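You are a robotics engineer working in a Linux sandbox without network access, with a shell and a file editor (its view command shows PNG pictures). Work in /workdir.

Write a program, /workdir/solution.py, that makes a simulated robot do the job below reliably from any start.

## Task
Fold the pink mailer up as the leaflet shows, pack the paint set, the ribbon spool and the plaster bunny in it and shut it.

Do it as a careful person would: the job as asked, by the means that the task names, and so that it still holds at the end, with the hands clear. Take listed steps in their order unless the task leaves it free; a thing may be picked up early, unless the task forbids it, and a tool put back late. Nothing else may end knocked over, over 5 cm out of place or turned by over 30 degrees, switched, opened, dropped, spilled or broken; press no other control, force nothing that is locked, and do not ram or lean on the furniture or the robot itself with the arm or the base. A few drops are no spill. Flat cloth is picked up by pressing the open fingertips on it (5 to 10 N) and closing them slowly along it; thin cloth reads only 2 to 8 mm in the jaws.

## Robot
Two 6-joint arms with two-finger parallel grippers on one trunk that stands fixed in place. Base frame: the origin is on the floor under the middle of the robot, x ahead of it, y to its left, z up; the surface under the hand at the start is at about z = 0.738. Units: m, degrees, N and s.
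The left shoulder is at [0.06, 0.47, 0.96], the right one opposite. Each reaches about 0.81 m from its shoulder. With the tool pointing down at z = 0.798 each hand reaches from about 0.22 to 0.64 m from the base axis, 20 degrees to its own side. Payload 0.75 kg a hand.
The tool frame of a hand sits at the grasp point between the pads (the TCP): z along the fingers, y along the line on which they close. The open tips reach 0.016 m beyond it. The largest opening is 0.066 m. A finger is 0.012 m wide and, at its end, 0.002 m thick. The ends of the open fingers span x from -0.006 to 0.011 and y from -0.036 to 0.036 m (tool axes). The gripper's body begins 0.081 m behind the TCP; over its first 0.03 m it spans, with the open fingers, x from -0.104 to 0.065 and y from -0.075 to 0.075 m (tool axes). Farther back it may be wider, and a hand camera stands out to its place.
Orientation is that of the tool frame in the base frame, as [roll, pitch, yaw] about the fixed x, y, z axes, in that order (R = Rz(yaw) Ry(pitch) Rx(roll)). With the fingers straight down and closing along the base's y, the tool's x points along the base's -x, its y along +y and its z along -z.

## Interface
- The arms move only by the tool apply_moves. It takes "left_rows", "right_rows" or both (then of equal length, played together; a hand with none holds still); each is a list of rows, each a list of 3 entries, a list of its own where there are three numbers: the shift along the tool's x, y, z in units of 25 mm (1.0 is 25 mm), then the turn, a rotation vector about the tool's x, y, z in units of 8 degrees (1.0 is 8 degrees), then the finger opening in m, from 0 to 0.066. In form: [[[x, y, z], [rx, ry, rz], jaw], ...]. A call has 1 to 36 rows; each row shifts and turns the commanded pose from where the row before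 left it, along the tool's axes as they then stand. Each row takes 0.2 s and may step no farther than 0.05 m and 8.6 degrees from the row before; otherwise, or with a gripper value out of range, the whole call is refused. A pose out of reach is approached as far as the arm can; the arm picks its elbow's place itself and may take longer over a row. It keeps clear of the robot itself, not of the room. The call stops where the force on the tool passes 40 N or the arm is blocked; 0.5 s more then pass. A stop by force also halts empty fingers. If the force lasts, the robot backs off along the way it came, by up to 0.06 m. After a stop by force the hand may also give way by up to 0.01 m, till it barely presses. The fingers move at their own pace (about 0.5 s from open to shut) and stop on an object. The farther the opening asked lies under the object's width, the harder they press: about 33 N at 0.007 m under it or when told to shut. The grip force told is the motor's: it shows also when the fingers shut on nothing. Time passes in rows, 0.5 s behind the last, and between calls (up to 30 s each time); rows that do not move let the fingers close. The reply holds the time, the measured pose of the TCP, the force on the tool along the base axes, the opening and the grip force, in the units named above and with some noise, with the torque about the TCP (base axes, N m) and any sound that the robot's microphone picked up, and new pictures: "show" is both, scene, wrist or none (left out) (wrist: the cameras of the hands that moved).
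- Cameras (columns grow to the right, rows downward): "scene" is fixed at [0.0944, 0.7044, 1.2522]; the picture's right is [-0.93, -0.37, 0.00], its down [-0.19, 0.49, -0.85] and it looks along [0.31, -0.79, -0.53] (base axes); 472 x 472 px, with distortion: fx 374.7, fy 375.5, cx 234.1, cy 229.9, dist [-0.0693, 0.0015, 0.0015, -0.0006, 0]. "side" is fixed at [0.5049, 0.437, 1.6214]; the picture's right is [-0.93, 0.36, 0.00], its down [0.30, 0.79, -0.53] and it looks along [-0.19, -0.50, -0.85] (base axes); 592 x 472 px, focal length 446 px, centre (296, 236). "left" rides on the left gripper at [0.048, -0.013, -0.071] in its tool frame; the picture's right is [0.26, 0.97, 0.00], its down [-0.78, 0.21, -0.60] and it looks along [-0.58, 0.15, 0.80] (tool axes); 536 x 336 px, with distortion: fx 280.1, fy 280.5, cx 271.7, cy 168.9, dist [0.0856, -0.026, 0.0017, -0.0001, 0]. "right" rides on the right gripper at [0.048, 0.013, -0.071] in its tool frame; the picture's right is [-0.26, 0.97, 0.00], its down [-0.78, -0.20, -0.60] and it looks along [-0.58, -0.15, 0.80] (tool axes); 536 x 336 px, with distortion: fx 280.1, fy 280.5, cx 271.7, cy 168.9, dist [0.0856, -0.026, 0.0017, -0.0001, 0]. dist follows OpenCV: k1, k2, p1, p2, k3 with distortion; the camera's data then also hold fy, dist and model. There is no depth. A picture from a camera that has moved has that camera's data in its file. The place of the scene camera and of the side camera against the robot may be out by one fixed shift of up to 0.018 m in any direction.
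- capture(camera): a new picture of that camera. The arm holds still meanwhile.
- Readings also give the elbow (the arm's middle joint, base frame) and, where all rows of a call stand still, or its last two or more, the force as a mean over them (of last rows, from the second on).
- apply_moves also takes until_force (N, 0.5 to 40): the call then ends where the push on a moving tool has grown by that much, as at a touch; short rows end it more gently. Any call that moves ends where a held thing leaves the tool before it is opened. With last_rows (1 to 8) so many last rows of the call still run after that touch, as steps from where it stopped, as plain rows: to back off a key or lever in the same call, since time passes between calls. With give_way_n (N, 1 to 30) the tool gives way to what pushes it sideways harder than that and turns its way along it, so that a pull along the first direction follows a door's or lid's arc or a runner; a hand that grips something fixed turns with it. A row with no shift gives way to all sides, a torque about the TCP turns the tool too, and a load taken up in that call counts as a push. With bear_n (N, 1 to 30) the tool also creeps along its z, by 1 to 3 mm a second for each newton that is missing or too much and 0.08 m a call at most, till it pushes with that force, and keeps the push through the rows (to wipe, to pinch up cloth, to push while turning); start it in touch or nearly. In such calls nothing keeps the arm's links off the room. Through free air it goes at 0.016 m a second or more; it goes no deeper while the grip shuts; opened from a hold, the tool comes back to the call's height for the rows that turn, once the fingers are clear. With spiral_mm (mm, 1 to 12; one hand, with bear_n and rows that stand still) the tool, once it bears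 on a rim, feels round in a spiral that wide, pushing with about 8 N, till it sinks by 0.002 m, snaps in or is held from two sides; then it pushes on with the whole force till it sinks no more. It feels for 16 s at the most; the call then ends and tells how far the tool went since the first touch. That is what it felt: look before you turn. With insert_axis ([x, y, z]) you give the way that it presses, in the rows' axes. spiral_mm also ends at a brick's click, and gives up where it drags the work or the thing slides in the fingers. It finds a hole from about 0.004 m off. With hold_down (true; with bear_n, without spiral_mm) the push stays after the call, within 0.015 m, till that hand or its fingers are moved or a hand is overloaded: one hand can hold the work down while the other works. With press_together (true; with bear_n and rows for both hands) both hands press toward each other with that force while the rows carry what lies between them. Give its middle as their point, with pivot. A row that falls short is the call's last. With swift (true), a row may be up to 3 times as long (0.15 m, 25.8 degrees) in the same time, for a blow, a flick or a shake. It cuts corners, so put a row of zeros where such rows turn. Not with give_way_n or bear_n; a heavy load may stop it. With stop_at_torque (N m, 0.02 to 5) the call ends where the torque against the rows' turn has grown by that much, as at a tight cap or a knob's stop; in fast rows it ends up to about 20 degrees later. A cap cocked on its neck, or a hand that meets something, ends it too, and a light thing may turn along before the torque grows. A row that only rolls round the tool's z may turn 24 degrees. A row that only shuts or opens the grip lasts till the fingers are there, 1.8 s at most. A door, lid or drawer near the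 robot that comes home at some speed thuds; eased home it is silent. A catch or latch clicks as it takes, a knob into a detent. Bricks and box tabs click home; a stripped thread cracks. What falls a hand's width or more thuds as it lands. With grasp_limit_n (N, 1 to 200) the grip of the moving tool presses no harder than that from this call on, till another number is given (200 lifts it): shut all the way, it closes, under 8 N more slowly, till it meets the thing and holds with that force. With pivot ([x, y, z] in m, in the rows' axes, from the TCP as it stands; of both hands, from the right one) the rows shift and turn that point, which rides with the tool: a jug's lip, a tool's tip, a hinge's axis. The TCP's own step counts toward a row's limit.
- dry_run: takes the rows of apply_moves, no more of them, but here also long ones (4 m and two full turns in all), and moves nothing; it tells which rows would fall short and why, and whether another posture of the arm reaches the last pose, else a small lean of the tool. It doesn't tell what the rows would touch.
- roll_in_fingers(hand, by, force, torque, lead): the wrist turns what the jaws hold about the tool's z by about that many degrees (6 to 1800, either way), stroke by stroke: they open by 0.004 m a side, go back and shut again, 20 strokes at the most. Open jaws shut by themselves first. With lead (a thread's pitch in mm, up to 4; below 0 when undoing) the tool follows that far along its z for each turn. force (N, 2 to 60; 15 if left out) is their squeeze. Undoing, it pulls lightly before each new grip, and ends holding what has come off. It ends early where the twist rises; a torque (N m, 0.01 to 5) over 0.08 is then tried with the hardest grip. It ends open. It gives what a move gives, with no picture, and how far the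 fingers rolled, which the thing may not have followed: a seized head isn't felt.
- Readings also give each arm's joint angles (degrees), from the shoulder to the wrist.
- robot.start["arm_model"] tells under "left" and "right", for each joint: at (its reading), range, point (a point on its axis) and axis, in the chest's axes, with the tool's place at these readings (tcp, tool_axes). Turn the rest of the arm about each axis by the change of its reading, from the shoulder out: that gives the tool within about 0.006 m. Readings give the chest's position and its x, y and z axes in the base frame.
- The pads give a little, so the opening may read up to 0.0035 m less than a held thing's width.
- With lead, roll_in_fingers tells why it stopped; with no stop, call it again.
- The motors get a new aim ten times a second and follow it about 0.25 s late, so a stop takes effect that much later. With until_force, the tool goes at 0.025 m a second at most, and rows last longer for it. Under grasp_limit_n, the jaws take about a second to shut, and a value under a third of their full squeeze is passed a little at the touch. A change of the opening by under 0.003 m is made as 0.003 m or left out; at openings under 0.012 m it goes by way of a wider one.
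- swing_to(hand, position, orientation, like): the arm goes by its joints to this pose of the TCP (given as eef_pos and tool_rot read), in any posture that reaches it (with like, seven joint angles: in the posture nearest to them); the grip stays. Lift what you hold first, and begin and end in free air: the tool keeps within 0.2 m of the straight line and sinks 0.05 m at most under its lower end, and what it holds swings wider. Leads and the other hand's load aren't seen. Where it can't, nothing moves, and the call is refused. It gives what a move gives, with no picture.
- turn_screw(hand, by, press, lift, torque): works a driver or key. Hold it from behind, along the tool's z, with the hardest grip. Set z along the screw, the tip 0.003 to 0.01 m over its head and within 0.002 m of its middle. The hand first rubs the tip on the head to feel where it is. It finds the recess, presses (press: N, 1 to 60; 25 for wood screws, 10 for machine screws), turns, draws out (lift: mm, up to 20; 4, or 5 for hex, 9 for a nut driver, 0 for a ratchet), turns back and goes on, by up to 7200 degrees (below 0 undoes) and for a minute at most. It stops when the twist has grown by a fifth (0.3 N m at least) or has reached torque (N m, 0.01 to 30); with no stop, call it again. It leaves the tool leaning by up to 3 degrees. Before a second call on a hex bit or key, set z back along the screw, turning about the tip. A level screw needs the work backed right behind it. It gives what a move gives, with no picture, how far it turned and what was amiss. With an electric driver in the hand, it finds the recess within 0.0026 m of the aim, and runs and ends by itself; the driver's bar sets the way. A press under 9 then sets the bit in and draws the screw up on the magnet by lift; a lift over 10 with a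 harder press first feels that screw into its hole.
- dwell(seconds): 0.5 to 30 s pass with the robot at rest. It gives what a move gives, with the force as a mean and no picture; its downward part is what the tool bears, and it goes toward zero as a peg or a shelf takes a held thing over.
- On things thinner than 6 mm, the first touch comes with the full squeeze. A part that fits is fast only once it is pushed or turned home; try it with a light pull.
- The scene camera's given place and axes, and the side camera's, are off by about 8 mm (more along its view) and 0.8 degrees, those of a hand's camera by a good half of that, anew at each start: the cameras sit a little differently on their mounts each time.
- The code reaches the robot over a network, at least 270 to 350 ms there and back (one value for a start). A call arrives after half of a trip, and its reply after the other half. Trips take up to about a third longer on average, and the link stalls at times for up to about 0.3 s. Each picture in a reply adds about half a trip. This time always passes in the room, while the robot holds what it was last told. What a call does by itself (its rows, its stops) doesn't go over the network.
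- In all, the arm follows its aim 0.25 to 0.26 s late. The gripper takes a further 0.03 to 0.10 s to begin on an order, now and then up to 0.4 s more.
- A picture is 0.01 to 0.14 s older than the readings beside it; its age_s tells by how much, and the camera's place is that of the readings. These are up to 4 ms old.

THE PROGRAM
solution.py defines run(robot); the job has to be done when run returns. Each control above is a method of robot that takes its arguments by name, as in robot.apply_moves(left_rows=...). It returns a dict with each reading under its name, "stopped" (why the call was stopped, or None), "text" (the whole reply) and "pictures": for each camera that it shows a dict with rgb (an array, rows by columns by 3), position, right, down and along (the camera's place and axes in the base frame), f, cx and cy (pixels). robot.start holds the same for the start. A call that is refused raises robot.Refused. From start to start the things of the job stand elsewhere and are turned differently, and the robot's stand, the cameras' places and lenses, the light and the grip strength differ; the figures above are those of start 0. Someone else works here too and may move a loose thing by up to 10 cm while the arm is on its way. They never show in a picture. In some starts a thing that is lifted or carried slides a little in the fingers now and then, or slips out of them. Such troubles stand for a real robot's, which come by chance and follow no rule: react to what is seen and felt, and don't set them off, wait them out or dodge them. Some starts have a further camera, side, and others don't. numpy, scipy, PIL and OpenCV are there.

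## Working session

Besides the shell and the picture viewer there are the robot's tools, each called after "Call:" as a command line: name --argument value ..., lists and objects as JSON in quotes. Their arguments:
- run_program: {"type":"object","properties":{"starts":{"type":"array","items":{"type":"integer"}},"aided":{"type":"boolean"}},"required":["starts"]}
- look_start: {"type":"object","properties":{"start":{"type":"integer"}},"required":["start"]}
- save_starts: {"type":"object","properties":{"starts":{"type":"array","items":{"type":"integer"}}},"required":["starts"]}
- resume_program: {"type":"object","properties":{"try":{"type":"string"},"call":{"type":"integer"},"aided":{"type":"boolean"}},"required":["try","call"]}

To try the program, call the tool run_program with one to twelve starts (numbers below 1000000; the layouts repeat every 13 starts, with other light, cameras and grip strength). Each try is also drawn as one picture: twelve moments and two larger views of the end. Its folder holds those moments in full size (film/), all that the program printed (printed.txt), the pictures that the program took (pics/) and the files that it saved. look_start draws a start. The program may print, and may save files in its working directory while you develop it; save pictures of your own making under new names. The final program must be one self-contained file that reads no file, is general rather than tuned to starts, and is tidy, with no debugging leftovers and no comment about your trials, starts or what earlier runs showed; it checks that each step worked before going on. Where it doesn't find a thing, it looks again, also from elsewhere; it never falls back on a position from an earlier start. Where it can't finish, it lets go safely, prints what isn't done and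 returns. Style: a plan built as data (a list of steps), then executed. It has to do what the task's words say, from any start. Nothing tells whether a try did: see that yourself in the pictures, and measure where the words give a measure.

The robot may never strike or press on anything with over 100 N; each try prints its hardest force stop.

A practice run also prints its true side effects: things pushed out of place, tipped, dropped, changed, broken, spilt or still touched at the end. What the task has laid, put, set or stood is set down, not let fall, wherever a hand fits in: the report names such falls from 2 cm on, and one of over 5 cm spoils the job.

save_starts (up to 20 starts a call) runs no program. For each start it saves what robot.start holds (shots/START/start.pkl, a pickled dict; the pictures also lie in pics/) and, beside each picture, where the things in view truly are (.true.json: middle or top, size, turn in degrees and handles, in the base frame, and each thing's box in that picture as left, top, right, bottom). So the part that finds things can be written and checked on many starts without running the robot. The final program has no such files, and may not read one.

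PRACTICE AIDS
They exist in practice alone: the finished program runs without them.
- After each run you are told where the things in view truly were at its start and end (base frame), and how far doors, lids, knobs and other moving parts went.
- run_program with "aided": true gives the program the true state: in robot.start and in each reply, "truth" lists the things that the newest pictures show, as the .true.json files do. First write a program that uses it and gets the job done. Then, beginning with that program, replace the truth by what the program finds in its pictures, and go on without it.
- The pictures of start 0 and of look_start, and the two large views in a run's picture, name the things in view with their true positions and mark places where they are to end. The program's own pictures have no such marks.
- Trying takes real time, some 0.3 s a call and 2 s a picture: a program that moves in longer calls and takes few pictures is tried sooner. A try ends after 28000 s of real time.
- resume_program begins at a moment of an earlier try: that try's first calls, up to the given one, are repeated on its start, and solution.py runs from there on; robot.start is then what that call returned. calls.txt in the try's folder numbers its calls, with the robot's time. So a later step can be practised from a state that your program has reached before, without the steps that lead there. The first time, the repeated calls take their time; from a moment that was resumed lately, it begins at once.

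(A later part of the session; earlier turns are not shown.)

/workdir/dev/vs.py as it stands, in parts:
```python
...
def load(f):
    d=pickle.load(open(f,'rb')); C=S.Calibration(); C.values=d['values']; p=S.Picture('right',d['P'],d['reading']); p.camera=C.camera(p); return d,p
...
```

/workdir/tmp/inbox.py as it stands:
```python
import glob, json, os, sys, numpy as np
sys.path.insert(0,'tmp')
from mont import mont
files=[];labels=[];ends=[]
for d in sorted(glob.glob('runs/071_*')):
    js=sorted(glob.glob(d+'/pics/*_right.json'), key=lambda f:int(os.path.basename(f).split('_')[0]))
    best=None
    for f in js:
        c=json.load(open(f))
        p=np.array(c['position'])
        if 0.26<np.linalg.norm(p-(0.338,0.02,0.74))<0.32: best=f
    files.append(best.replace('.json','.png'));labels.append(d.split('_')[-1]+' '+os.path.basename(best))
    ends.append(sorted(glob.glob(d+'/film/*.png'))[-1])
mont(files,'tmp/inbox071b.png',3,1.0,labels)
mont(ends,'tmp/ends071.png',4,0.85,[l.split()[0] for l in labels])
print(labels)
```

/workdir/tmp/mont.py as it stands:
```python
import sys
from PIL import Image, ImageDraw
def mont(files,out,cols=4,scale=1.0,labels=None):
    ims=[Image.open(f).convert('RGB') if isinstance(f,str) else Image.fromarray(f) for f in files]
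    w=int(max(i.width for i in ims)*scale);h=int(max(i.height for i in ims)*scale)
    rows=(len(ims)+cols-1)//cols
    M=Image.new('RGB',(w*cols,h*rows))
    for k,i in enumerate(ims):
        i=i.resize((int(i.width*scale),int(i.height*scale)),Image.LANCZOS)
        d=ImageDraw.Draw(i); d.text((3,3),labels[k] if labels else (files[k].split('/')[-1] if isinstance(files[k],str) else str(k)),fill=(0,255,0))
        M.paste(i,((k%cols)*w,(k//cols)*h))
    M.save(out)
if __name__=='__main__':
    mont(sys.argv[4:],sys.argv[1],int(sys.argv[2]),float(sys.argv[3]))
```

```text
truly, parts that move: pink mailer back wall turns from 90 (shut) to 0 (open) degrees: -0 at the start, -0.6 to 151.7 on the way, 90.9 at the end; pink mailer front wall turns from 90 (shut) to 0 (open) degrees: 0 at the start, 0 to 148.1 on the way, 89.3 at the end; pink mailer right back ear turns from 90 (shut) to 0 (open) degrees: 0 at the start, -45.5 to 148.7 on the way, 89.5 at the end; pink mailer left back ear turns from 90 (shut) to 0 (open) degrees: 0 at the start, -46.4 to 149.4 on the way, 89.5 at the end; pink mailer right outer wall turns from 90 (shut) to 0 (open) degrees: -0 at the start, -2.5 to 90.4 on the way, 89.6 at the end; pink mailer left outer wall turns from 90 (shut) to 0 (open) degrees: -0 at the start, -1.9 to 90.4 on the way, 89.6 at the end; pink mailer lid turns from 90 (shut) to 0 (open) degrees: -0 at the start, -98.6 to 91.4 on the way, 91.3 at the end; pink mailer right wall top turns from 90 (shut) to 0 (open) degrees: 0 at the start, 0 to 89.1 on the way, 88 at the end
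The mailer is folded, packed and shut.

start 1002: the program ran to its end; ended at 1783 s after 887 calls; force stops 0; side effects: none; picture: runs/072_start1002/film.png
truly, at the start (base frame, m): pink mailer middle [0.308, 0.037, 0.75], turned -105.0 degrees; paint set middle [0.463, -0.341, 0.764], turned -177.0 degrees; pink mailer inside top [0.312, 0.036, 0.751], turned -105.0 degrees; ribbon spool middle [0.463, -0.271, 0.763], turned 180.0 degrees; plaster bunny middle [0.462, -0.421, 0.783], turned -90.0 degrees; pink mailer back wall middle [0.399, 0.013, 0.75], turned to -0.0 degrees (shut 90.0, open 0.0); pink mailer right back ear middle [0.367, -0.099, 0.75], turned to 0.0 degrees (shut 90.0, open 0.0); pink mailer left back ear middle [0.427, 0.126, 0.75], turned to 0.0 degrees (shut 90.0, open 0.0); pink mailer right outer wall middle [0.275, -0.086, 0.75], turned to -0.0 degrees (shut 90.0, open 0.0); pink mailer front wall middle [0.218, 0.062, 0.75], turned to 0.0 degrees (shut 90.0, open 0.0); pink mailer left outer wall middle [0.341, 0.161, 0.75], turned to -0.0 degrees (shut 90.0, open 0.0); pink mailer lid middle [0.488, -0.011, 0.75], turned to -0.0 degrees (shut 90.0, open 0.0); pink mailer right wall top middle [0.265, -0.123, 0.75], turned to 0.0 degrees (shut 90.0, open 0.0); pink mailer left wall top middle [0.351, 0.198, 0.75], turned to 0.0 degrees (shut 90.0, open 0.0); pink mailer right front ear middle [0.189, -0.051, 0.75], turned to -0.0 degrees (shut 90.0, open 0.0); pink mailer right lid wing middle [0.46, -0.115, 0.75], turned to 0.0 degrees (shut 90.0, open 0.0)
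truly, at the end (base frame, m): pink mailer left wall top middle [0.351, 0.147, 0.819], turned to 86.7 degrees (shut 90.0, open 0.0); pink mailer left outer wall middle [0.35, 0.15, 0.785], turned to 89.6 degrees (shut 90.0, open 0.0); pink mailer left lid wing middle [0.354, 0.14, 0.791], turned to 89.2 degrees (shut 90.0, open 0.0); pink mailer left inner wall middle [0.352, 0.143, 0.785], turned to 92.7 degrees (shut 90.0, open 0.0); packing tray middle [0.463, -0.346, 0.754], turned 180.0 degrees; pink mailer lid middle [0.372, 0.059, 0.817], turned to 91.4 degrees (shut 90.0, open 0.0); pink mailer back wall middle [0.428, 0.072, 0.785], turned to 90.9 degrees (shut 90.0, open 0.0); pink mailer right wall top middle [0.392, -0.029, 0.819], turned to 87.4 degrees (shut 90.0, open 0.0); pink mailer tuck flap middle [0.316, 0.046, 0.783], turned to 88.2 degrees (shut 90.0, open 0.0); pink mailer front wall middle [0.313, 0.046, 0.784], turned to 89.3 degrees (shut 90.0, open 0.0); pink mailer right outer wall middle [0.392, -0.032, 0.785], turned to 89.6 degrees (shut 90.0, open 0.0); pink mailer right lid wing middle [0.391, -0.021, 0.791], turned to 89.2 degrees (shut 90.0, open 0.0); pink mailer right inner wall middle [0.391, -0.025, 0.785], turned to 92.0 degrees (shut 90.0, open 0.0); leaflet middle [0.727, -0.156, 0.881], turned -110.0 degrees
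truly, parts that move: pink mailer back wall turns from 90 (shut) to 0 (open) degrees: -0 at the start, -0.3 to 150.9 on the way, 90.9 at the end; pink mailer right back ear turns from 90 (shut) to 0 (open) degrees: 0 at the start, -43.8 to 147.2 on the way, 89.5 at the end; pink mailer left back ear turns from 90 (shut) to 0 (open) degrees: 0 at the start, -45.4 to 149.9 on the way, 89.5 at the end; pink mailer right outer wall turns from 90 (shut) to 0 (open) degrees: -0 at the start, -3.6 to 90.4 on the way, 89.6 at the end; pink mailer front wall turns from 90 (shut) to 0 (open) degrees: 0 at the start, 0 to 147.3 on the way, 89.3 at the end; pink mailer left outer wall turns from 90 (shut) to 0 (open) degrees: -0 at the start, -2.5 to 90.4 on the way, 89.6 at the end; pink mailer lid turns from 90 (shut) to 0 (open) degrees: -0 at the start, -95.5 to 91.4 on the way, 91.4 at the end; pink mailer right wall top turns from 90 (shut) to 0 (open) degrees: 0 at the start, 0 to 88.8 on the way, 87.4 at the end
The mailer is folded, packed and shut.

start 2004: the program ran to its end; ended at 1803 s after 903 calls; force stops 0; side effects: none; picture: runs/072_start2004/film.png
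truly, at the start (base frame, m): pink mailer middle [0.322, 0.016, 0.738], turned -62.0 degrees; paint set middle [0.387, -0.375, 0.752], turned -38.0 degrees; pink mailer inside top [0.325, 0.018, 0.739], turned -62.0 degrees; ribbon spool middle [0.341, -0.428, 0.751], turned -41.0 degrees; plaster bunny middle [0.44, -0.316, 0.771], turned 49.0 degrees; pink mailer front wall middle [0.239, -0.027, 0.738], turned to 0.0 degrees (shut 90.0, open 0.0); pink mailer right front ear middle [0.294, -0.13, 0.738], turned to -0.0 degrees (shut 90.0, open 0.0); pink mailer right outer wall middle [0.381, -0.098, 0.738], turned to -0.0 degrees (shut 90.0, open 0.0); pink mailer right wall top middle [0.398, -0.131, 0.738], turned to 0.0 degrees (shut 90.0, open 0.0); pink mailer left front ear middle [0.186, 0.076, 0.738], turned to -0.0 degrees (shut 90.0, open 0.0); pink mailer back wall middle [0.405, 0.059, 0.738], turned to -0.0 degrees (shut 90.0, open 0.0); pink mailer right back ear middle [0.457, -0.045, 0.738], turned to 0.0 degrees (shut 90.0, open 0.0); pink mailer right inner wall middle [0.416, -0.164, 0.738], turned to 0.0 degrees (shut 90.0, open 0.0); pink mailer left outer wall middle [0.262, 0.129, 0.738], turned to -0.0 degrees (shut 90.0, open 0.0); pink mailer left wall top middle [0.245, 0.163, 0.738], turned to 0.0 degrees (shut 90.0, open 0.0); pink mailer left back ear middle [0.35, 0.162, 0.738], turned to 0.0 degrees (shut 90.0, open 0.0)
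truly, at the end (base frame, m): pink mailer left wall top middle [0.345, 0.148, 0.807], turned to 86.4 degrees (shut 90.0, open 0.0); pink mailer left lid wing middle [0.348, 0.141, 0.779], turned to 89.2 degrees (shut 90.0, open 0.0); pink mailer left outer wall middle [0.344, 0.151, 0.773], turned to 89.6 degrees (shut 90.0, open 0.0); pink mailer left inner wall middle [0.346, 0.144, 0.773], turned to 93.0 degrees (shut 90.0, open 0.0); packing tray middle [0.39, -0.372, 0.742], turned -41.0 degrees; pink mailer lid middle [0.368, 0.061, 0.805], turned to 91.2 degrees (shut 90.0, open 0.0); pink mailer back wall middle [0.424, 0.075, 0.773], turned to 91.1 degrees (shut 90.0, open 0.0); pink mailer right wall top middle [0.39, -0.027, 0.807], turned to 86.1 degrees (shut 90.0, open 0.0); pink mailer tuck flap middle [0.313, 0.047, 0.771], turned to 88.4 degrees (shut 90.0, open 0.0); pink mailer front wall middle [0.31, 0.046, 0.772], turned to 89.3 degrees (shut 90.0, open 0.0); pink mailer right outer wall middle [0.391, -0.03, 0.773], turned to 89.6 degrees (shut 90.0, open 0.0); pink mailer right lid wing middle [0.389, -0.019, 0.779], turned to 89.2 degrees (shut 90.0, open 0.0); pink mailer right inner wall middle [0.389, -0.023, 0.773], turned to 93.3 degrees (shut 90.0, open 0.0)
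truly, parts that move: pink mailer front wall turns from 90 (shut) to 0 (open) degrees: 0 at the start, 0 to 147.2 on the way, 89.3 at the end; pink mailer right front ear turns from 90 (shut) to 0 (open) degrees: -0 at the start, -28 to 144.8 on the way, 89.5 at the end; pink mailer right outer wall turns from 90 (shut) to 0 (open) degrees: -0 at the start, -2.5 to 90.4 on the way, 89.6 at the end; pink mailer right wall top turns from 90 (shut) to 0 (open) degrees: 0 at the start, 0 to 87.5 on the way, 86.1 at the end; pink mailer left front ear turns from 90 (shut) to 0 (open) degrees: -0 at the start, -48.8 to 149.9 on the way, 89.5 at the end; pink mailer back wall turns from 90 (shut) to 0 (open) degrees: -0 at the start, -0 to 152.7 on the way, 91.1 at the end; pink mailer right back ear turns from 90 (shut) to 0 (open) degrees: 0 at the start, -48.9 to 147.6 on the way, 89.5 at the end; pink mailer right inner wall turns from 90 (shut) to 0 (open) degrees: 0 at the start, 0 to 124.4 on the way, 93.3 at the end
The mailer is folded, packed and shut.

start 3006: the program ran to its end; ended at 1938 s after 936 calls; force stops 0; side effects: none; picture: runs/072_start3006/film.png
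truly, at the start (base frame, m): pink mailer middle [0.274, -0.003, 0.734], turned -116.0 degrees; paint set middle [0.438, -0.365, 0.749], turned 91.0 degrees; pink mailer inside top [0.278, -0.005, 0.736], turned -116.0 degrees; ribbon spool middle [0.508, -0.368, 0.748], turned 88.0 degrees; plaster bunny middle [0.358, -0.361, 0.768], turned 178.0 degrees; pink mailer back wall middle [0.358, -0.045, 0.734], turned to -0.0 degrees (shut 90.0, open 0.0); pink mailer front wall middle [0.191, 0.038, 0.734], turned to 0.0 degrees (shut 90.0, open 0.0); pink mailer left outer wall middle [0.331, 0.112, 0.734], turned to -0.0 degrees (shut 90.0, open 0.0); pink mailer right outer wall middle [0.217, -0.118, 0.734], turned to -0.0 degrees (shut 90.0, open 0.0); pink mailer left back ear middle [0.408, 0.06, 0.734], turned to 0.0 degrees (shut 90.0, open 0.0); packing tray middle [0.433, -0.365, 0.739], turned 88.0 degrees; pink mailer right back ear middle [0.305, -0.148, 0.734], turned to 0.0 degrees (shut 90.0, open 0.0); pink mailer left front ear middle [0.243, 0.142, 0.734], turned to -0.0 degrees (shut 90.0, open 0.0); pink mailer right front ear middle [0.14, -0.066, 0.734], turned to -0.0 degrees (shut 90.0, open 0.0); pink mailer left wall top middle [0.348, 0.146, 0.734], turned to 0.0 degrees (shut 90.0, open 0.0); pink mailer right wall top middle [0.2, -0.152, 0.734], turned to 0.0 degrees (shut 90.0, open 0.0)
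truly, at the end (base frame, m): pink mailer left wall top middle [0.359, 0.153, 0.804], turned to 89.2 degrees (shut 90.0, open 0.0); pink mailer left lid wing middle [0.362, 0.146, 0.775], turned to 89.2 degrees (shut 90.0, open 0.0); pink mailer left outer wall middle [0.359, 0.157, 0.769], turned to 89.6 degrees (shut 90.0, open 0.0); pink mailer left inner wall middle [0.36, 0.15, 0.77], turned to 90.2 degrees (shut 90.0, open 0.0); packing tray middle [0.433, -0.365, 0.739], turned 88.0 degrees; pink mailer lid middle [0.377, 0.065, 0.801], turned to 91.2 degrees (shut 90.0, open 0.0); pink mailer back wall middle [0.434, 0.076, 0.769], turned to 91.1 degrees (shut 90.0, open 0.0); pink mailer right wall top middle [0.394, -0.024, 0.804], turned to 85.9 degrees (shut 90.0, open 0.0); pink mailer tuck flap middle [0.321, 0.054, 0.768], turned to 88.4 degrees (shut 90.0, open 0.0); pink mailer front wall middle [0.318, 0.053, 0.769], turned to 89.3 degrees (shut 90.0, open 0.0); pink mailer right outer wall middle [0.394, -0.027, 0.769], turned to 89.6 degrees (shut 90.0, open 0.0); pink mailer right lid wing middle [0.393, -0.016, 0.775], turned to 89.2 degrees (shut 90.0, open 0.0); pink mailer right inner wall middle [0.393, -0.02, 0.77], turned to 93.5 degrees (shut 90.0, open 0.0)
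truly, parts that move: pink mailer back wall turns from 90 (shut) to 0 (open) degrees: -0 at the start, -0.2 to 152.7 on the way, 91.1 at the end; pink mailer front wall turns from 90 (shut) to 0 (open) degrees: 0 at the start, -0.1 to 148 on the way, 89.3 at the end; pink mailer left outer wall turns from 90 (shut) to 0 (open) degrees: -0 at the start, -3.4 to 90.4 on the way, 89.6 at the end; pink mailer right outer wall turns from 90 (shut) to 0 (open) degrees: -0 at the start, -4.7 to 90.4 on the way, 89.6 at the end; pink mailer left back ear turns from 90 (shut) to 0 (open) degrees: 0 at the start, -50.4 to 150.3 on the way, 89.5 at the end; pink mailer right back ear turns from 90 (shut) to 0 (open) degrees: 0 at the start, -50.4 to 147.7 on the way, 89.5 at the end; pink mailer left front ear turns from 90 (shut) to 0 (open) degrees: -0 at the start, -48.5 to 149.8 on the way, 89.5 at the end; pink mailer right front ear turns from 90 (shut) to 0 (open) degrees: -0 at the start, -31.7 to 145.6 on the way, 89.5 at the end
Trying to lift the back wall: the fingers missed the raised panel.
The mailer is folded, packed and shut.

start 4008: the program ran to its end; ended at 1957 s after 953 calls; force stops 0; side effects: none; picture: runs/072_start4008/film.png
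truly, at the start (base frame, m): pink mailer middle [0.327, 0.054, 0.746], turned -63.0 degrees; paint set middle [0.439, -0.34, 0.76], turned -162.0 degrees; pink mailer inside top [0.331, 0.056, 0.747], turned -63.0 degrees; ribbon spool middle [0.421, -0.273, 0.759], turned -165.0 degrees; plaster bunny middle [0.46, -0.417, 0.779], turned -75.0 degrees; pink mailer back wall middle [0.411, 0.097, 0.746], turned to -0.0 degrees (shut 90.0, open 0.0); pink mailer right outer wall middle [0.386, -0.06, 0.746], turned to -0.0 degrees (shut 90.0, open 0.0); pink mailer front wall middle [0.244, 0.011, 0.746], turned to 0.0 degrees (shut 90.0, open 0.0); pink mailer right back ear middle [0.462, -0.007, 0.746], turned to 0.0 degrees (shut 90.0, open 0.0); pink mailer right front ear middle [0.299, -0.092, 0.746], turned to -0.0 degrees (shut 90.0, open 0.0); pink mailer right wall top middle [0.403, -0.094, 0.746], turned to 0.0 degrees (shut 90.0, open 0.0); pink mailer left outer wall middle [0.269, 0.168, 0.746], turned to -0.0 degrees (shut 90.0, open 0.0); pink mailer left back ear middle [0.356, 0.199, 0.746], turned to 0.0 degrees (shut 90.0, open 0.0); pink mailer left front ear middle [0.192, 0.115, 0.746], turned to -0.0 degrees (shut 90.0, open 0.0); pink mailer lid middle [0.492, 0.139, 0.746], turned to -0.0 degrees (shut 90.0, open 0.0); pink mailer right inner wall middle [0.42, -0.127, 0.746], turned to 0.0 degrees (shut 90.0, open 0.0)
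truly, at the end (base frame, m): pink mailer middle [0.365, 0.059, 0.746], turned -76.0 degrees; pink mailer left wall top middle [0.343, 0.146, 0.815], turned to 89.3 degrees (shut 90.0, open 0.0); pink mailer left outer wall middle [0.342, 0.149, 0.78], turned to 89.6 degrees (shut 90.0, open 0.0); pink mailer left lid wing middle [0.346, 0.139, 0.787], turned to 89.2 degrees (shut 90.0, open 0.0); pink mailer left inner wall middle [0.344, 0.142, 0.781], turned to 90.1 degrees (shut 90.0, open 0.0); packing tray middle [0.441, -0.345, 0.75], turned -165.0 degrees; pink mailer lid middle [0.365, 0.059, 0.812], turned to 91.1 degrees (shut 90.0, open 0.0); pink mailer back wall middle [0.421, 0.073, 0.78], turned to 91.1 degrees (shut 90.0, open 0.0); pink mailer right wall top middle [0.387, -0.029, 0.815], turned to 87.4 degrees (shut 90.0, open 0.0); pink mailer right outer wall middle [0.388, -0.032, 0.78], turned to 89.6 degrees (shut 90.0, open 0.0); pink mailer tuck flap middle [0.31, 0.045, 0.779], turned to 88.5 degrees (shut 90.0, open 0.0); pink mailer front wall middle [0.307, 0.044, 0.78], turned to 89.2 degrees (shut 90.0, open 0.0); pink mailer right lid wing middle [0.386, -0.021, 0.787], turned to 89.2 degrees (shut 90.0, open 0.0); pink mailer right inner wall middle [0.386, -0.025, 0.781], turned to 92.0 degrees (shut 90.0, open 0.0)
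truly, parts that move: pink mailer back wall turns from 90 (shut) to 0 (open) degrees: -0 at the start, -1.2 to 152.1 on the way, 91.1 at the end; pink mailer right outer wall turns from 90 (shut) to 0 (open) degrees: -0 at the start, -5.4 to 90.4 on the way, 89.6 at the end; pink mailer front wall turns from 90 (shut) to 0 (open) degrees: 0 at the start, 0 to 148.4 on the way, 89.2 at the end; pink mailer right back ear turns from 90 (shut) to 0 (open) degrees: 0 at the start, -48.3 to 149.2 on the way, 89.5 at the end; pink mailer right front ear turns from 90 (shut) to 0 (open) degrees: -0 at the start, -33.8 to 144.8 on the way, 89.5 at the end; pink mailer right wall top turns from 90 (shut) to 0 (open) degrees: 0 at the start, 0 to 88.8 on the way, 87.4 at the end; pink mailer left outer wall turns from 90 (shut) to 0 (open) degrees: -0 at the start, -2.4 to 90.5 on the way, 89.6 at the end; pink mailer left back ear turns from 90 (shut) to 0 (open) degrees: 0 at the start, -49.6 to 149.9 on the way, 89.5 at the end
Trying to raise the right wall: the fingers missed the raised panel.
The mailer is folded, packed and shut.

start 5010: the program ran to its end; ended at 1844 s after 924 calls; force stops 0; side effects: none; picture: runs/072_start5010/film.png
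truly, at the start (base frame, m): pink mailer middle [0.294, 0.076, 0.743], turned -78.0 degrees; paint set middle [0.53, -0.299, 0.757], turned -15.0 degrees; pink mailer inside top [0.298, 0.077, 0.744], turned -78.0 degrees; ribbon spool middle [0.508, -0.365, 0.756], turned -18.0 degrees; plaster bunny middle [0.555, -0.223, 0.776], turned 72.0 degrees; pink mailer back wall middle [0.385, 0.096, 0.743], turned to -0.0 degrees (shut 90.0, open 0.0); pink mailer right back ear middle [0.408, -0.018, 0.743], turned to 0.0 degrees (shut 90.0, open 0.0); pink mailer right outer wall middle [0.321, -0.049, 0.743], turned to -0.0 degrees (shut 90.0, open 0.0); pink mailer lid middle [0.475, 0.115, 0.743], turned to -0.0 degrees (shut 90.0, open 0.0); pink mailer right wall top middle [0.329, -0.086, 0.743], turned to 0.0 degrees (shut 90.0, open 0.0); pink mailer front wall middle [0.203, 0.056, 0.743], turned to 0.0 degrees (shut 90.0, open 0.0); pink mailer left back ear middle [0.359, 0.209, 0.743], turned to 0.0 degrees (shut 90.0, open 0.0); pink mailer right lid wing middle [0.498, 0.01, 0.743], turned to 0.0 degrees (shut 90.0, open 0.0); pink mailer left outer wall middle [0.266, 0.201, 0.743], turned to -0.0 degrees (shut 90.0, open 0.0); pink mailer right front ear middle [0.228, -0.057, 0.743], turned to -0.0 degrees (shut 90.0, open 0.0); pink mailer right inner wall middle [0.337, -0.123, 0.743], turned to 0.0 degrees (shut 90.0, open 0.0)
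truly, at the end (base frame, m): pink mailer left wall top middle [0.361, 0.144, 0.812], turned to 88.5 degrees (shut 90.0, open 0.0); pink mailer left outer wall middle [0.36, 0.147, 0.778], turned to 89.6 degrees (shut 90.0, open 0.0); pink mailer left lid wing middle [0.364, 0.136, 0.784], turned to 89.2 degrees (shut 90.0, open 0.0); pink mailer left inner wall middle [0.362, 0.14, 0.778], turned to 90.9 degrees (shut 90.0, open 0.0); pink mailer lid middle [0.382, 0.056, 0.809], turned to 91.2 degrees (shut 90.0, open 0.0); packing tray middle [0.531, -0.294, 0.747], turned -18.0 degrees; pink mailer back wall middle [0.438, 0.069, 0.777], turned to 91.1 degrees (shut 90.0, open 0.0); pink mailer right wall top middle [0.402, -0.032, 0.812], turned to 86.0 degrees (shut 90.0, open 0.0); pink mailer tuck flap middle [0.326, 0.043, 0.776], turned to 88.4 degrees (shut 90.0, open 0.0); pink mailer front wall middle [0.323, 0.043, 0.777], turned to 89.3 degrees (shut 90.0, open 0.0); pink mailer right outer wall middle [0.402, -0.035, 0.778], turned to 89.6 degrees (shut 90.0, open 0.0); pink mailer right lid wing middle [0.401, -0.024, 0.784], turned to 89.2 degrees (shut 90.0, open 0.0); pink mailer right inner wall middle [0.401, -0.028, 0.778], turned to 93.4 degrees (shut 90.0, open 0.0)
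truly, parts that move: pink mailer back wall turns from 90 (shut) to 0 (open) degrees: -0 at the start, -0.2 to 152.3 on the way, 91.1 at the end; pink mailer right back ear turns from 90 (shut) to 0 (open) degrees: 0 at the start, -47.6 to 144.8 on the way, 89.5 at the end; pink mailer right outer wall turns from 90 (shut) to 0 (open) degrees: -0 at the start, -4.6 to 90.4 on the way, 89.6 at the end; pink mailer lid turns from 90 (shut) to 0 (open) degrees: -0 at the start, -98.7 to 91.2 on the way, 91.2 at the end; pink mailer right wall top turns from 90 (shut) to 0 (open) degrees: 0 at the start, 0 to 87.3 on the way, 86 at the end; pink mailer front wall turns from 90 (shut) to 0 (open) degrees: 0 at the start, 0 to 147.6 on the way, 89.3 at the end; pink mailer left back ear turns from 90 (shut) to 0 (open) degrees: 0 at the start, -48.4 to 148.9 on the way, 89.5 at the end; pink mailer right lid wing turns from 90 (shut) to 0 (open) degrees: 0 at the start, 0 to 151.6 on the way, 89.2 at the end
Trying to pack the ribbon spool: the fingers met something on their way down to the ribbon spool.
The mailer is folded, packed and shut.

start 8016: the program ran to its end; ended at 1790 s after 900 calls; force stops 0; side effects: none; picture: runs/072_start8016/film.png
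truly, at the start (base frame, m): pink mailer middle [0.32, 0.016, 0.744], turned -110.0 degrees; paint set middle [0.51, -0.332, 0.759], turned 47.0 degrees; pink mailer inside top [0.324, 0.014, 0.746], turned -110.0 degrees; ribbon spool middle [0.558, -0.382, 0.758], turned 44.0 degrees; plaster bunny middle [0.455, -0.273, 0.777], turned 134.0 degrees; pink mailer back wall middle [0.408, -0.017, 0.744], turned to -0.0 degrees (shut 90.0, open 0.0); pink mailer right back ear middle [0.367, -0.125, 0.744], turned to 0.0 degrees (shut 90.0, open 0.0); pink mailer right outer wall middle [0.276, -0.105, 0.744], turned to -0.0 degrees (shut 90.0, open 0.0); pink mailer front wall middle [0.233, 0.048, 0.744], turned to 0.0 degrees (shut 90.0, open 0.0); pink mailer left back ear middle [0.447, 0.093, 0.744], turned to 0.0 degrees (shut 90.0, open 0.0); pink mailer lid middle [0.494, -0.049, 0.744], turned to -0.0 degrees (shut 90.0, open 0.0); pink mailer left outer wall middle [0.365, 0.136, 0.744], turned to -0.0 degrees (shut 90.0, open 0.0); pink mailer right wall top middle [0.263, -0.14, 0.744], turned to 0.0 degrees (shut 90.0, open 0.0); pink mailer right front ear middle [0.194, -0.062, 0.744], turned to -0.0 degrees (shut 90.0, open 0.0); pink mailer right lid wing middle [0.457, -0.15, 0.744], turned to 0.0 degrees (shut 90.0, open 0.0); pink mailer left wall top middle [0.378, 0.171, 0.744], turned to 0.0 degrees (shut 90.0, open 0.0)
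truly, at the end (base frame, m): pink mailer left wall top middle [0.355, 0.145, 0.813], turned to 88.6 degrees (shut 90.0, open 0.0); pink mailer left outer wall middle [0.354, 0.148, 0.779], turned to 89.6 degrees (shut 90.0, open 0.0); pink mailer left lid wing middle [0.357, 0.138, 0.785], turned to 89.2 degrees (shut 90.0, open 0.0); pink mailer left inner wall middle [0.355, 0.141, 0.779], turned to 90.8 degrees (shut 90.0, open 0.0); pink mailer lid middle [0.371, 0.056, 0.811], turned to 91.2 degrees (shut 90.0, open 0.0); packing tray middle [0.507, -0.328, 0.749], turned 44.0 degrees; pink mailer back wall middle [0.428, 0.067, 0.779], turned to 91.1 degrees (shut 90.0, open 0.0); pink mailer right wall top middle [0.386, -0.032, 0.814], turned to 86.7 degrees (shut 90.0, open 0.0); pink mailer tuck flap middle [0.315, 0.047, 0.778], turned to 88.4 degrees (shut 90.0, open 0.0); pink mailer front wall middle [0.312, 0.046, 0.779], turned to 89.3 degrees (shut 90.0, open 0.0); pink mailer right outer wall middle [0.387, -0.036, 0.779], turned to 89.6 degrees (shut 90.0, open 0.0); pink mailer right lid wing middle [0.386, -0.025, 0.785], turned to 89.2 degrees (shut 90.0, open 0.0); pink mailer right inner wall middle [0.385, -0.029, 0.78], turned to 92.7 degrees (shut 90.0, open 0.0); leaflet middle [0.764, 0.165, 0.875], turned -92.0 degrees
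truly, parts that move: pink mailer back wall turns from 90 (shut) to 0 (open) degrees: -0 at the start, -1.3 to 152.1 on the way, 91.1 at the end; pink mailer right back ear turns from 90 (shut) to 0 (open) degrees: 0 at the start, -48.3 to 146.4 on the way, 89.5 at the end; pink mailer right outer wall turns from 90 (shut) to 0 (open) degrees: -0 at the start, -4.9 to 90.4 on the way, 89.6 at the end; pink mailer front wall turns from 90 (shut) to 0 (open) degrees: 0 at the start, 0 to 148.4 on the way, 89.3 at the end; pink mailer left back ear turns from 90 (shut) to 0 (open) degrees: 0 at the start, -48.8 to 151 on the way, 89.5 at the end; pink mailer lid turns from 90 (shut) to 0 (open) degrees: -0 at the start, -96.8 to 91.2 on the way, 91.2 at the end; pink mailer left outer wall turns from 90 (shut) to 0 (open) degrees: -0 at the start, -4.1 to 90.4 on the way, 89.6 at the end; pink mailer right wall top turns from 90 (shut) to 0 (open) degrees: 0 at the start, 0 to 87 on the way, 86.7 at the end
The mailer is folded, packed and shut.
```

```bash
cd /workdir && sed -i 's/071/072/g' tmp/inbox.py && python3 tmp/inbox.py && cmp solution.py runs/072_start52/solution.py && echo same; python3 - <<'EOF'
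import glob, json, os, sys, numpy as np
sys.path.insert(0,'/workdir/tmp')
from mont import mont
files=[];labels=[]
for d,c0 in (('runs/072_start5010',(0.53,-0.3,0.75)),('runs/071_start40',(0.463,-0.346,0.75))):
    js=sorted(glob.glob(d+'/pics/*_right.json'), key=lambda f:int(os.path.basename(f).split('_')[0]))
    k=0
    for f in js:
        n=int(os.path.basename(f).split('_')[0])
        c=json.load(open(f));p=np.array(c['position'])
        if n>500 and np.linalg.norm(p-c0)<0.27 and k<8:
            k+=1
            files.append(f.replace('.json','.png'));labels.append(d.split('_')[-1]+' '+str(n))
print(labels)
mont(files,'tmp/troubles072.png',4,0.8,labels)
EOF
```

```text
['start1002 853_right.json', 'start2004 866_right.json', 'start3006 898_right.json', 'start33 855_right.json', 'start36 851_right.json', 'start37 860_right.json', 'start4008 914_right.json', 'start45 894_right.json', 'start5010 889_right.json', 'start52 855_right.json', 'start65 869_right.json', 'start8016 864_right.json']
same
['start5010 738', 'start5010 740', 'start5010 777', 'start5010 780', 'start5010 811', 'start5010 813', 'start5010 855', 'start5010 857', 'start40 733', 'start40 735', 'start40 779', 'start40 781', 'start40 783', 'start40 823', 'start40 826', 'start40 864']
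```

View /workdir/tmp/inbox072b.png

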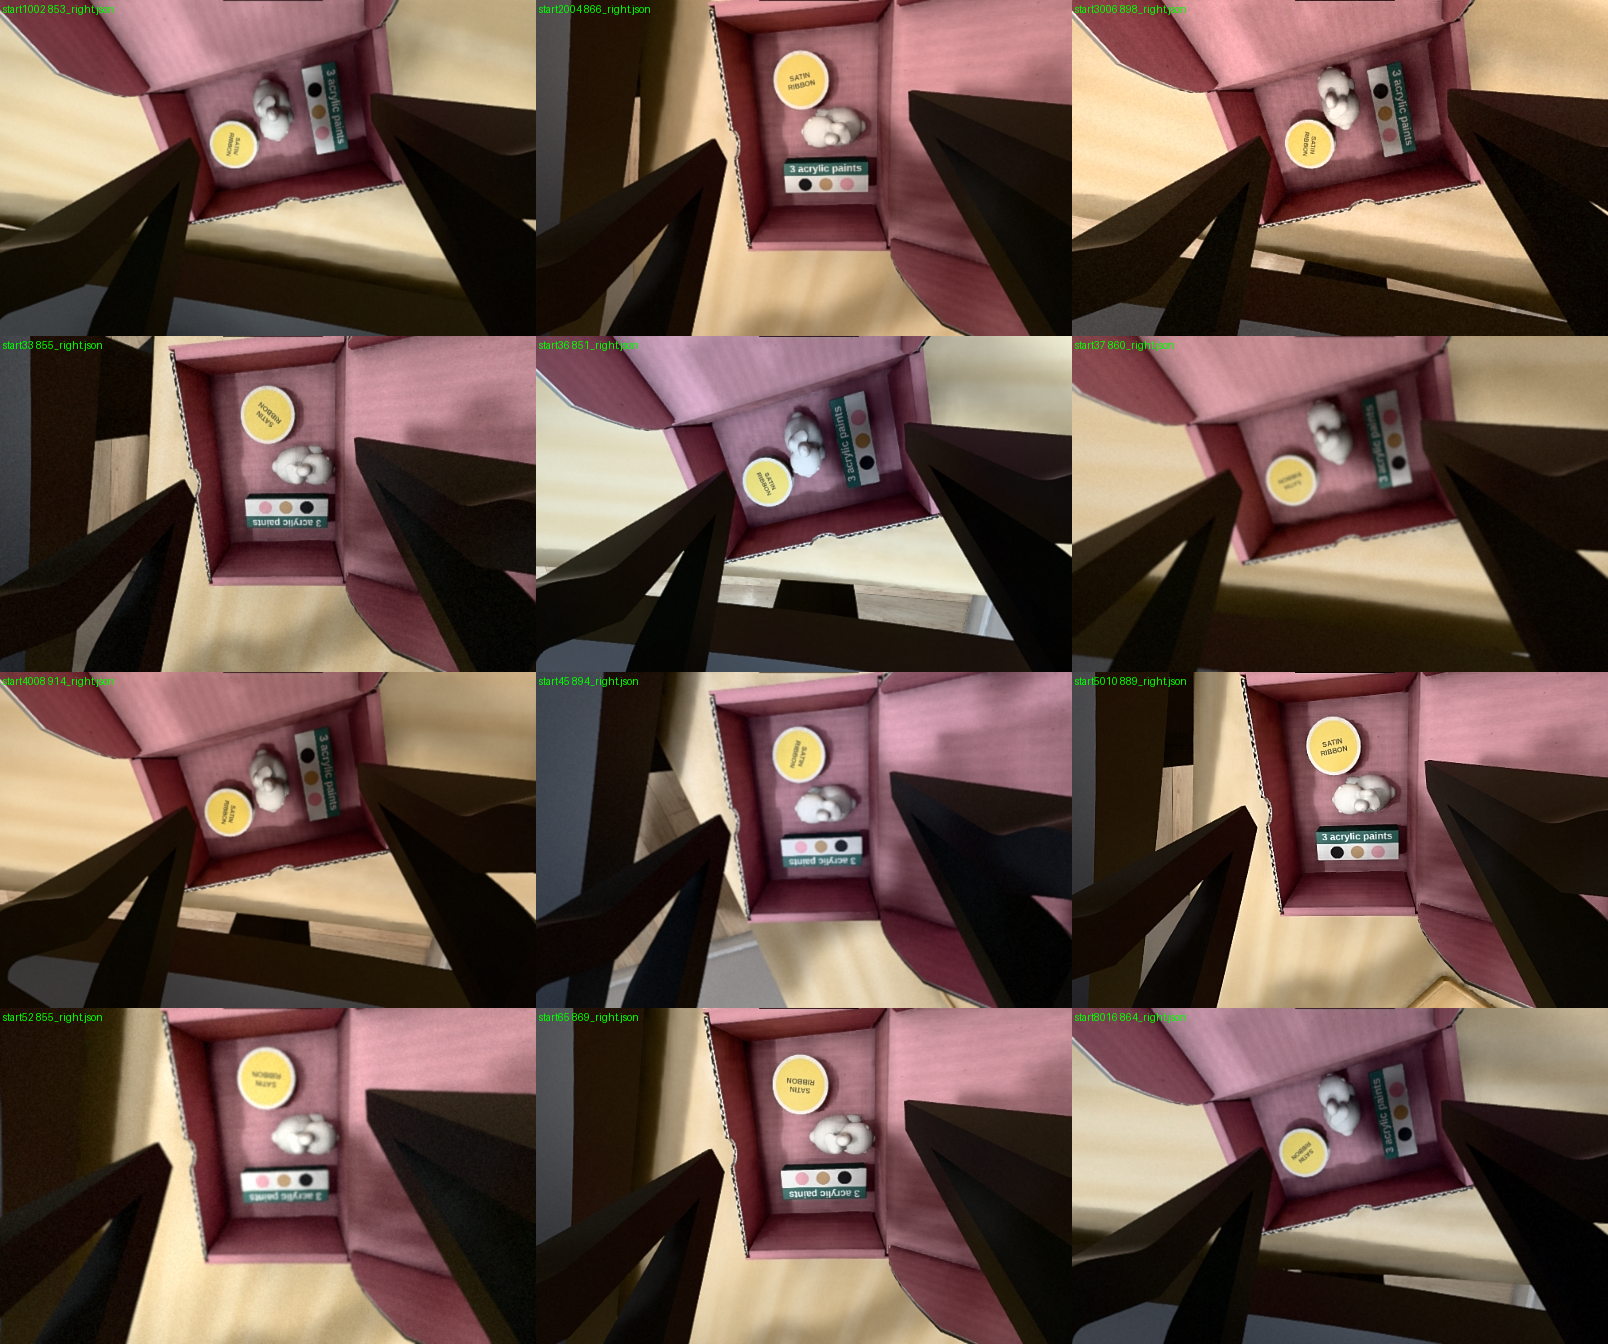

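View /workdir/tmp/ends072.png

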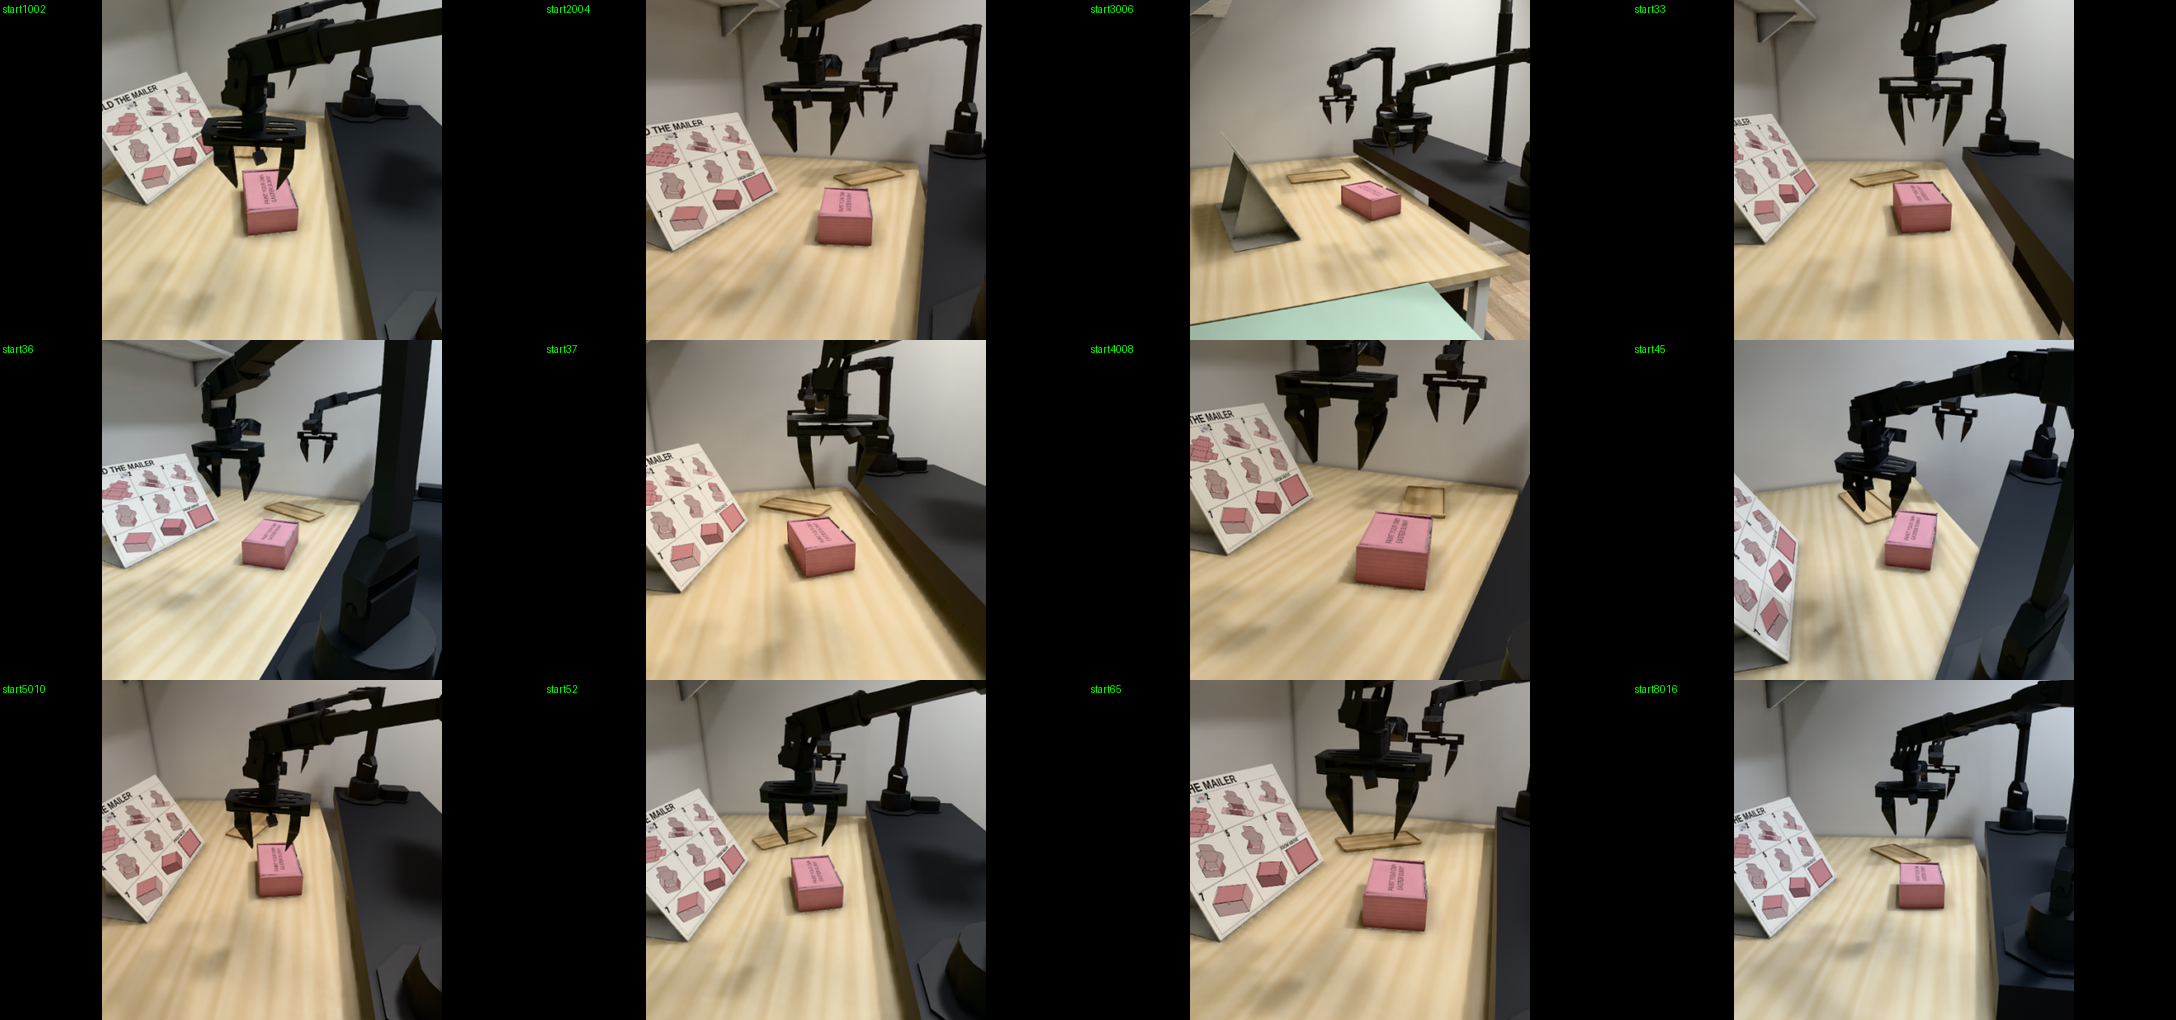

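View /workdir/tmp/troubles072.png

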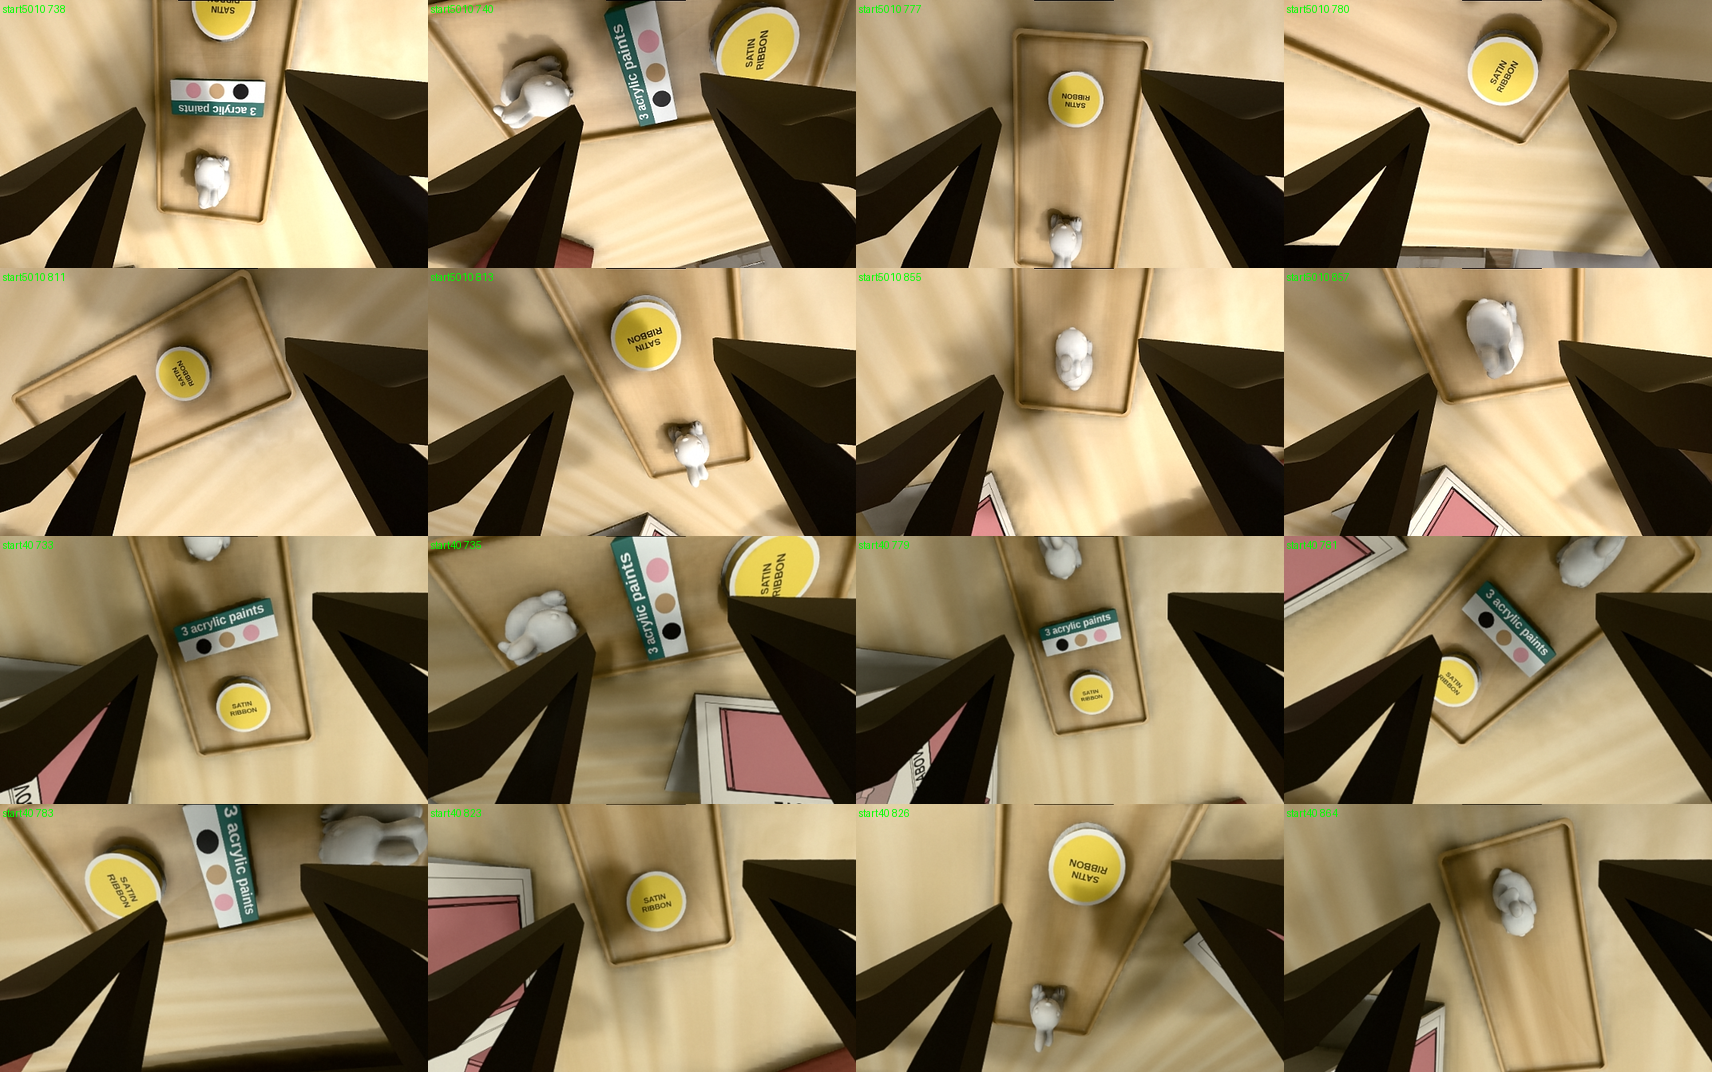

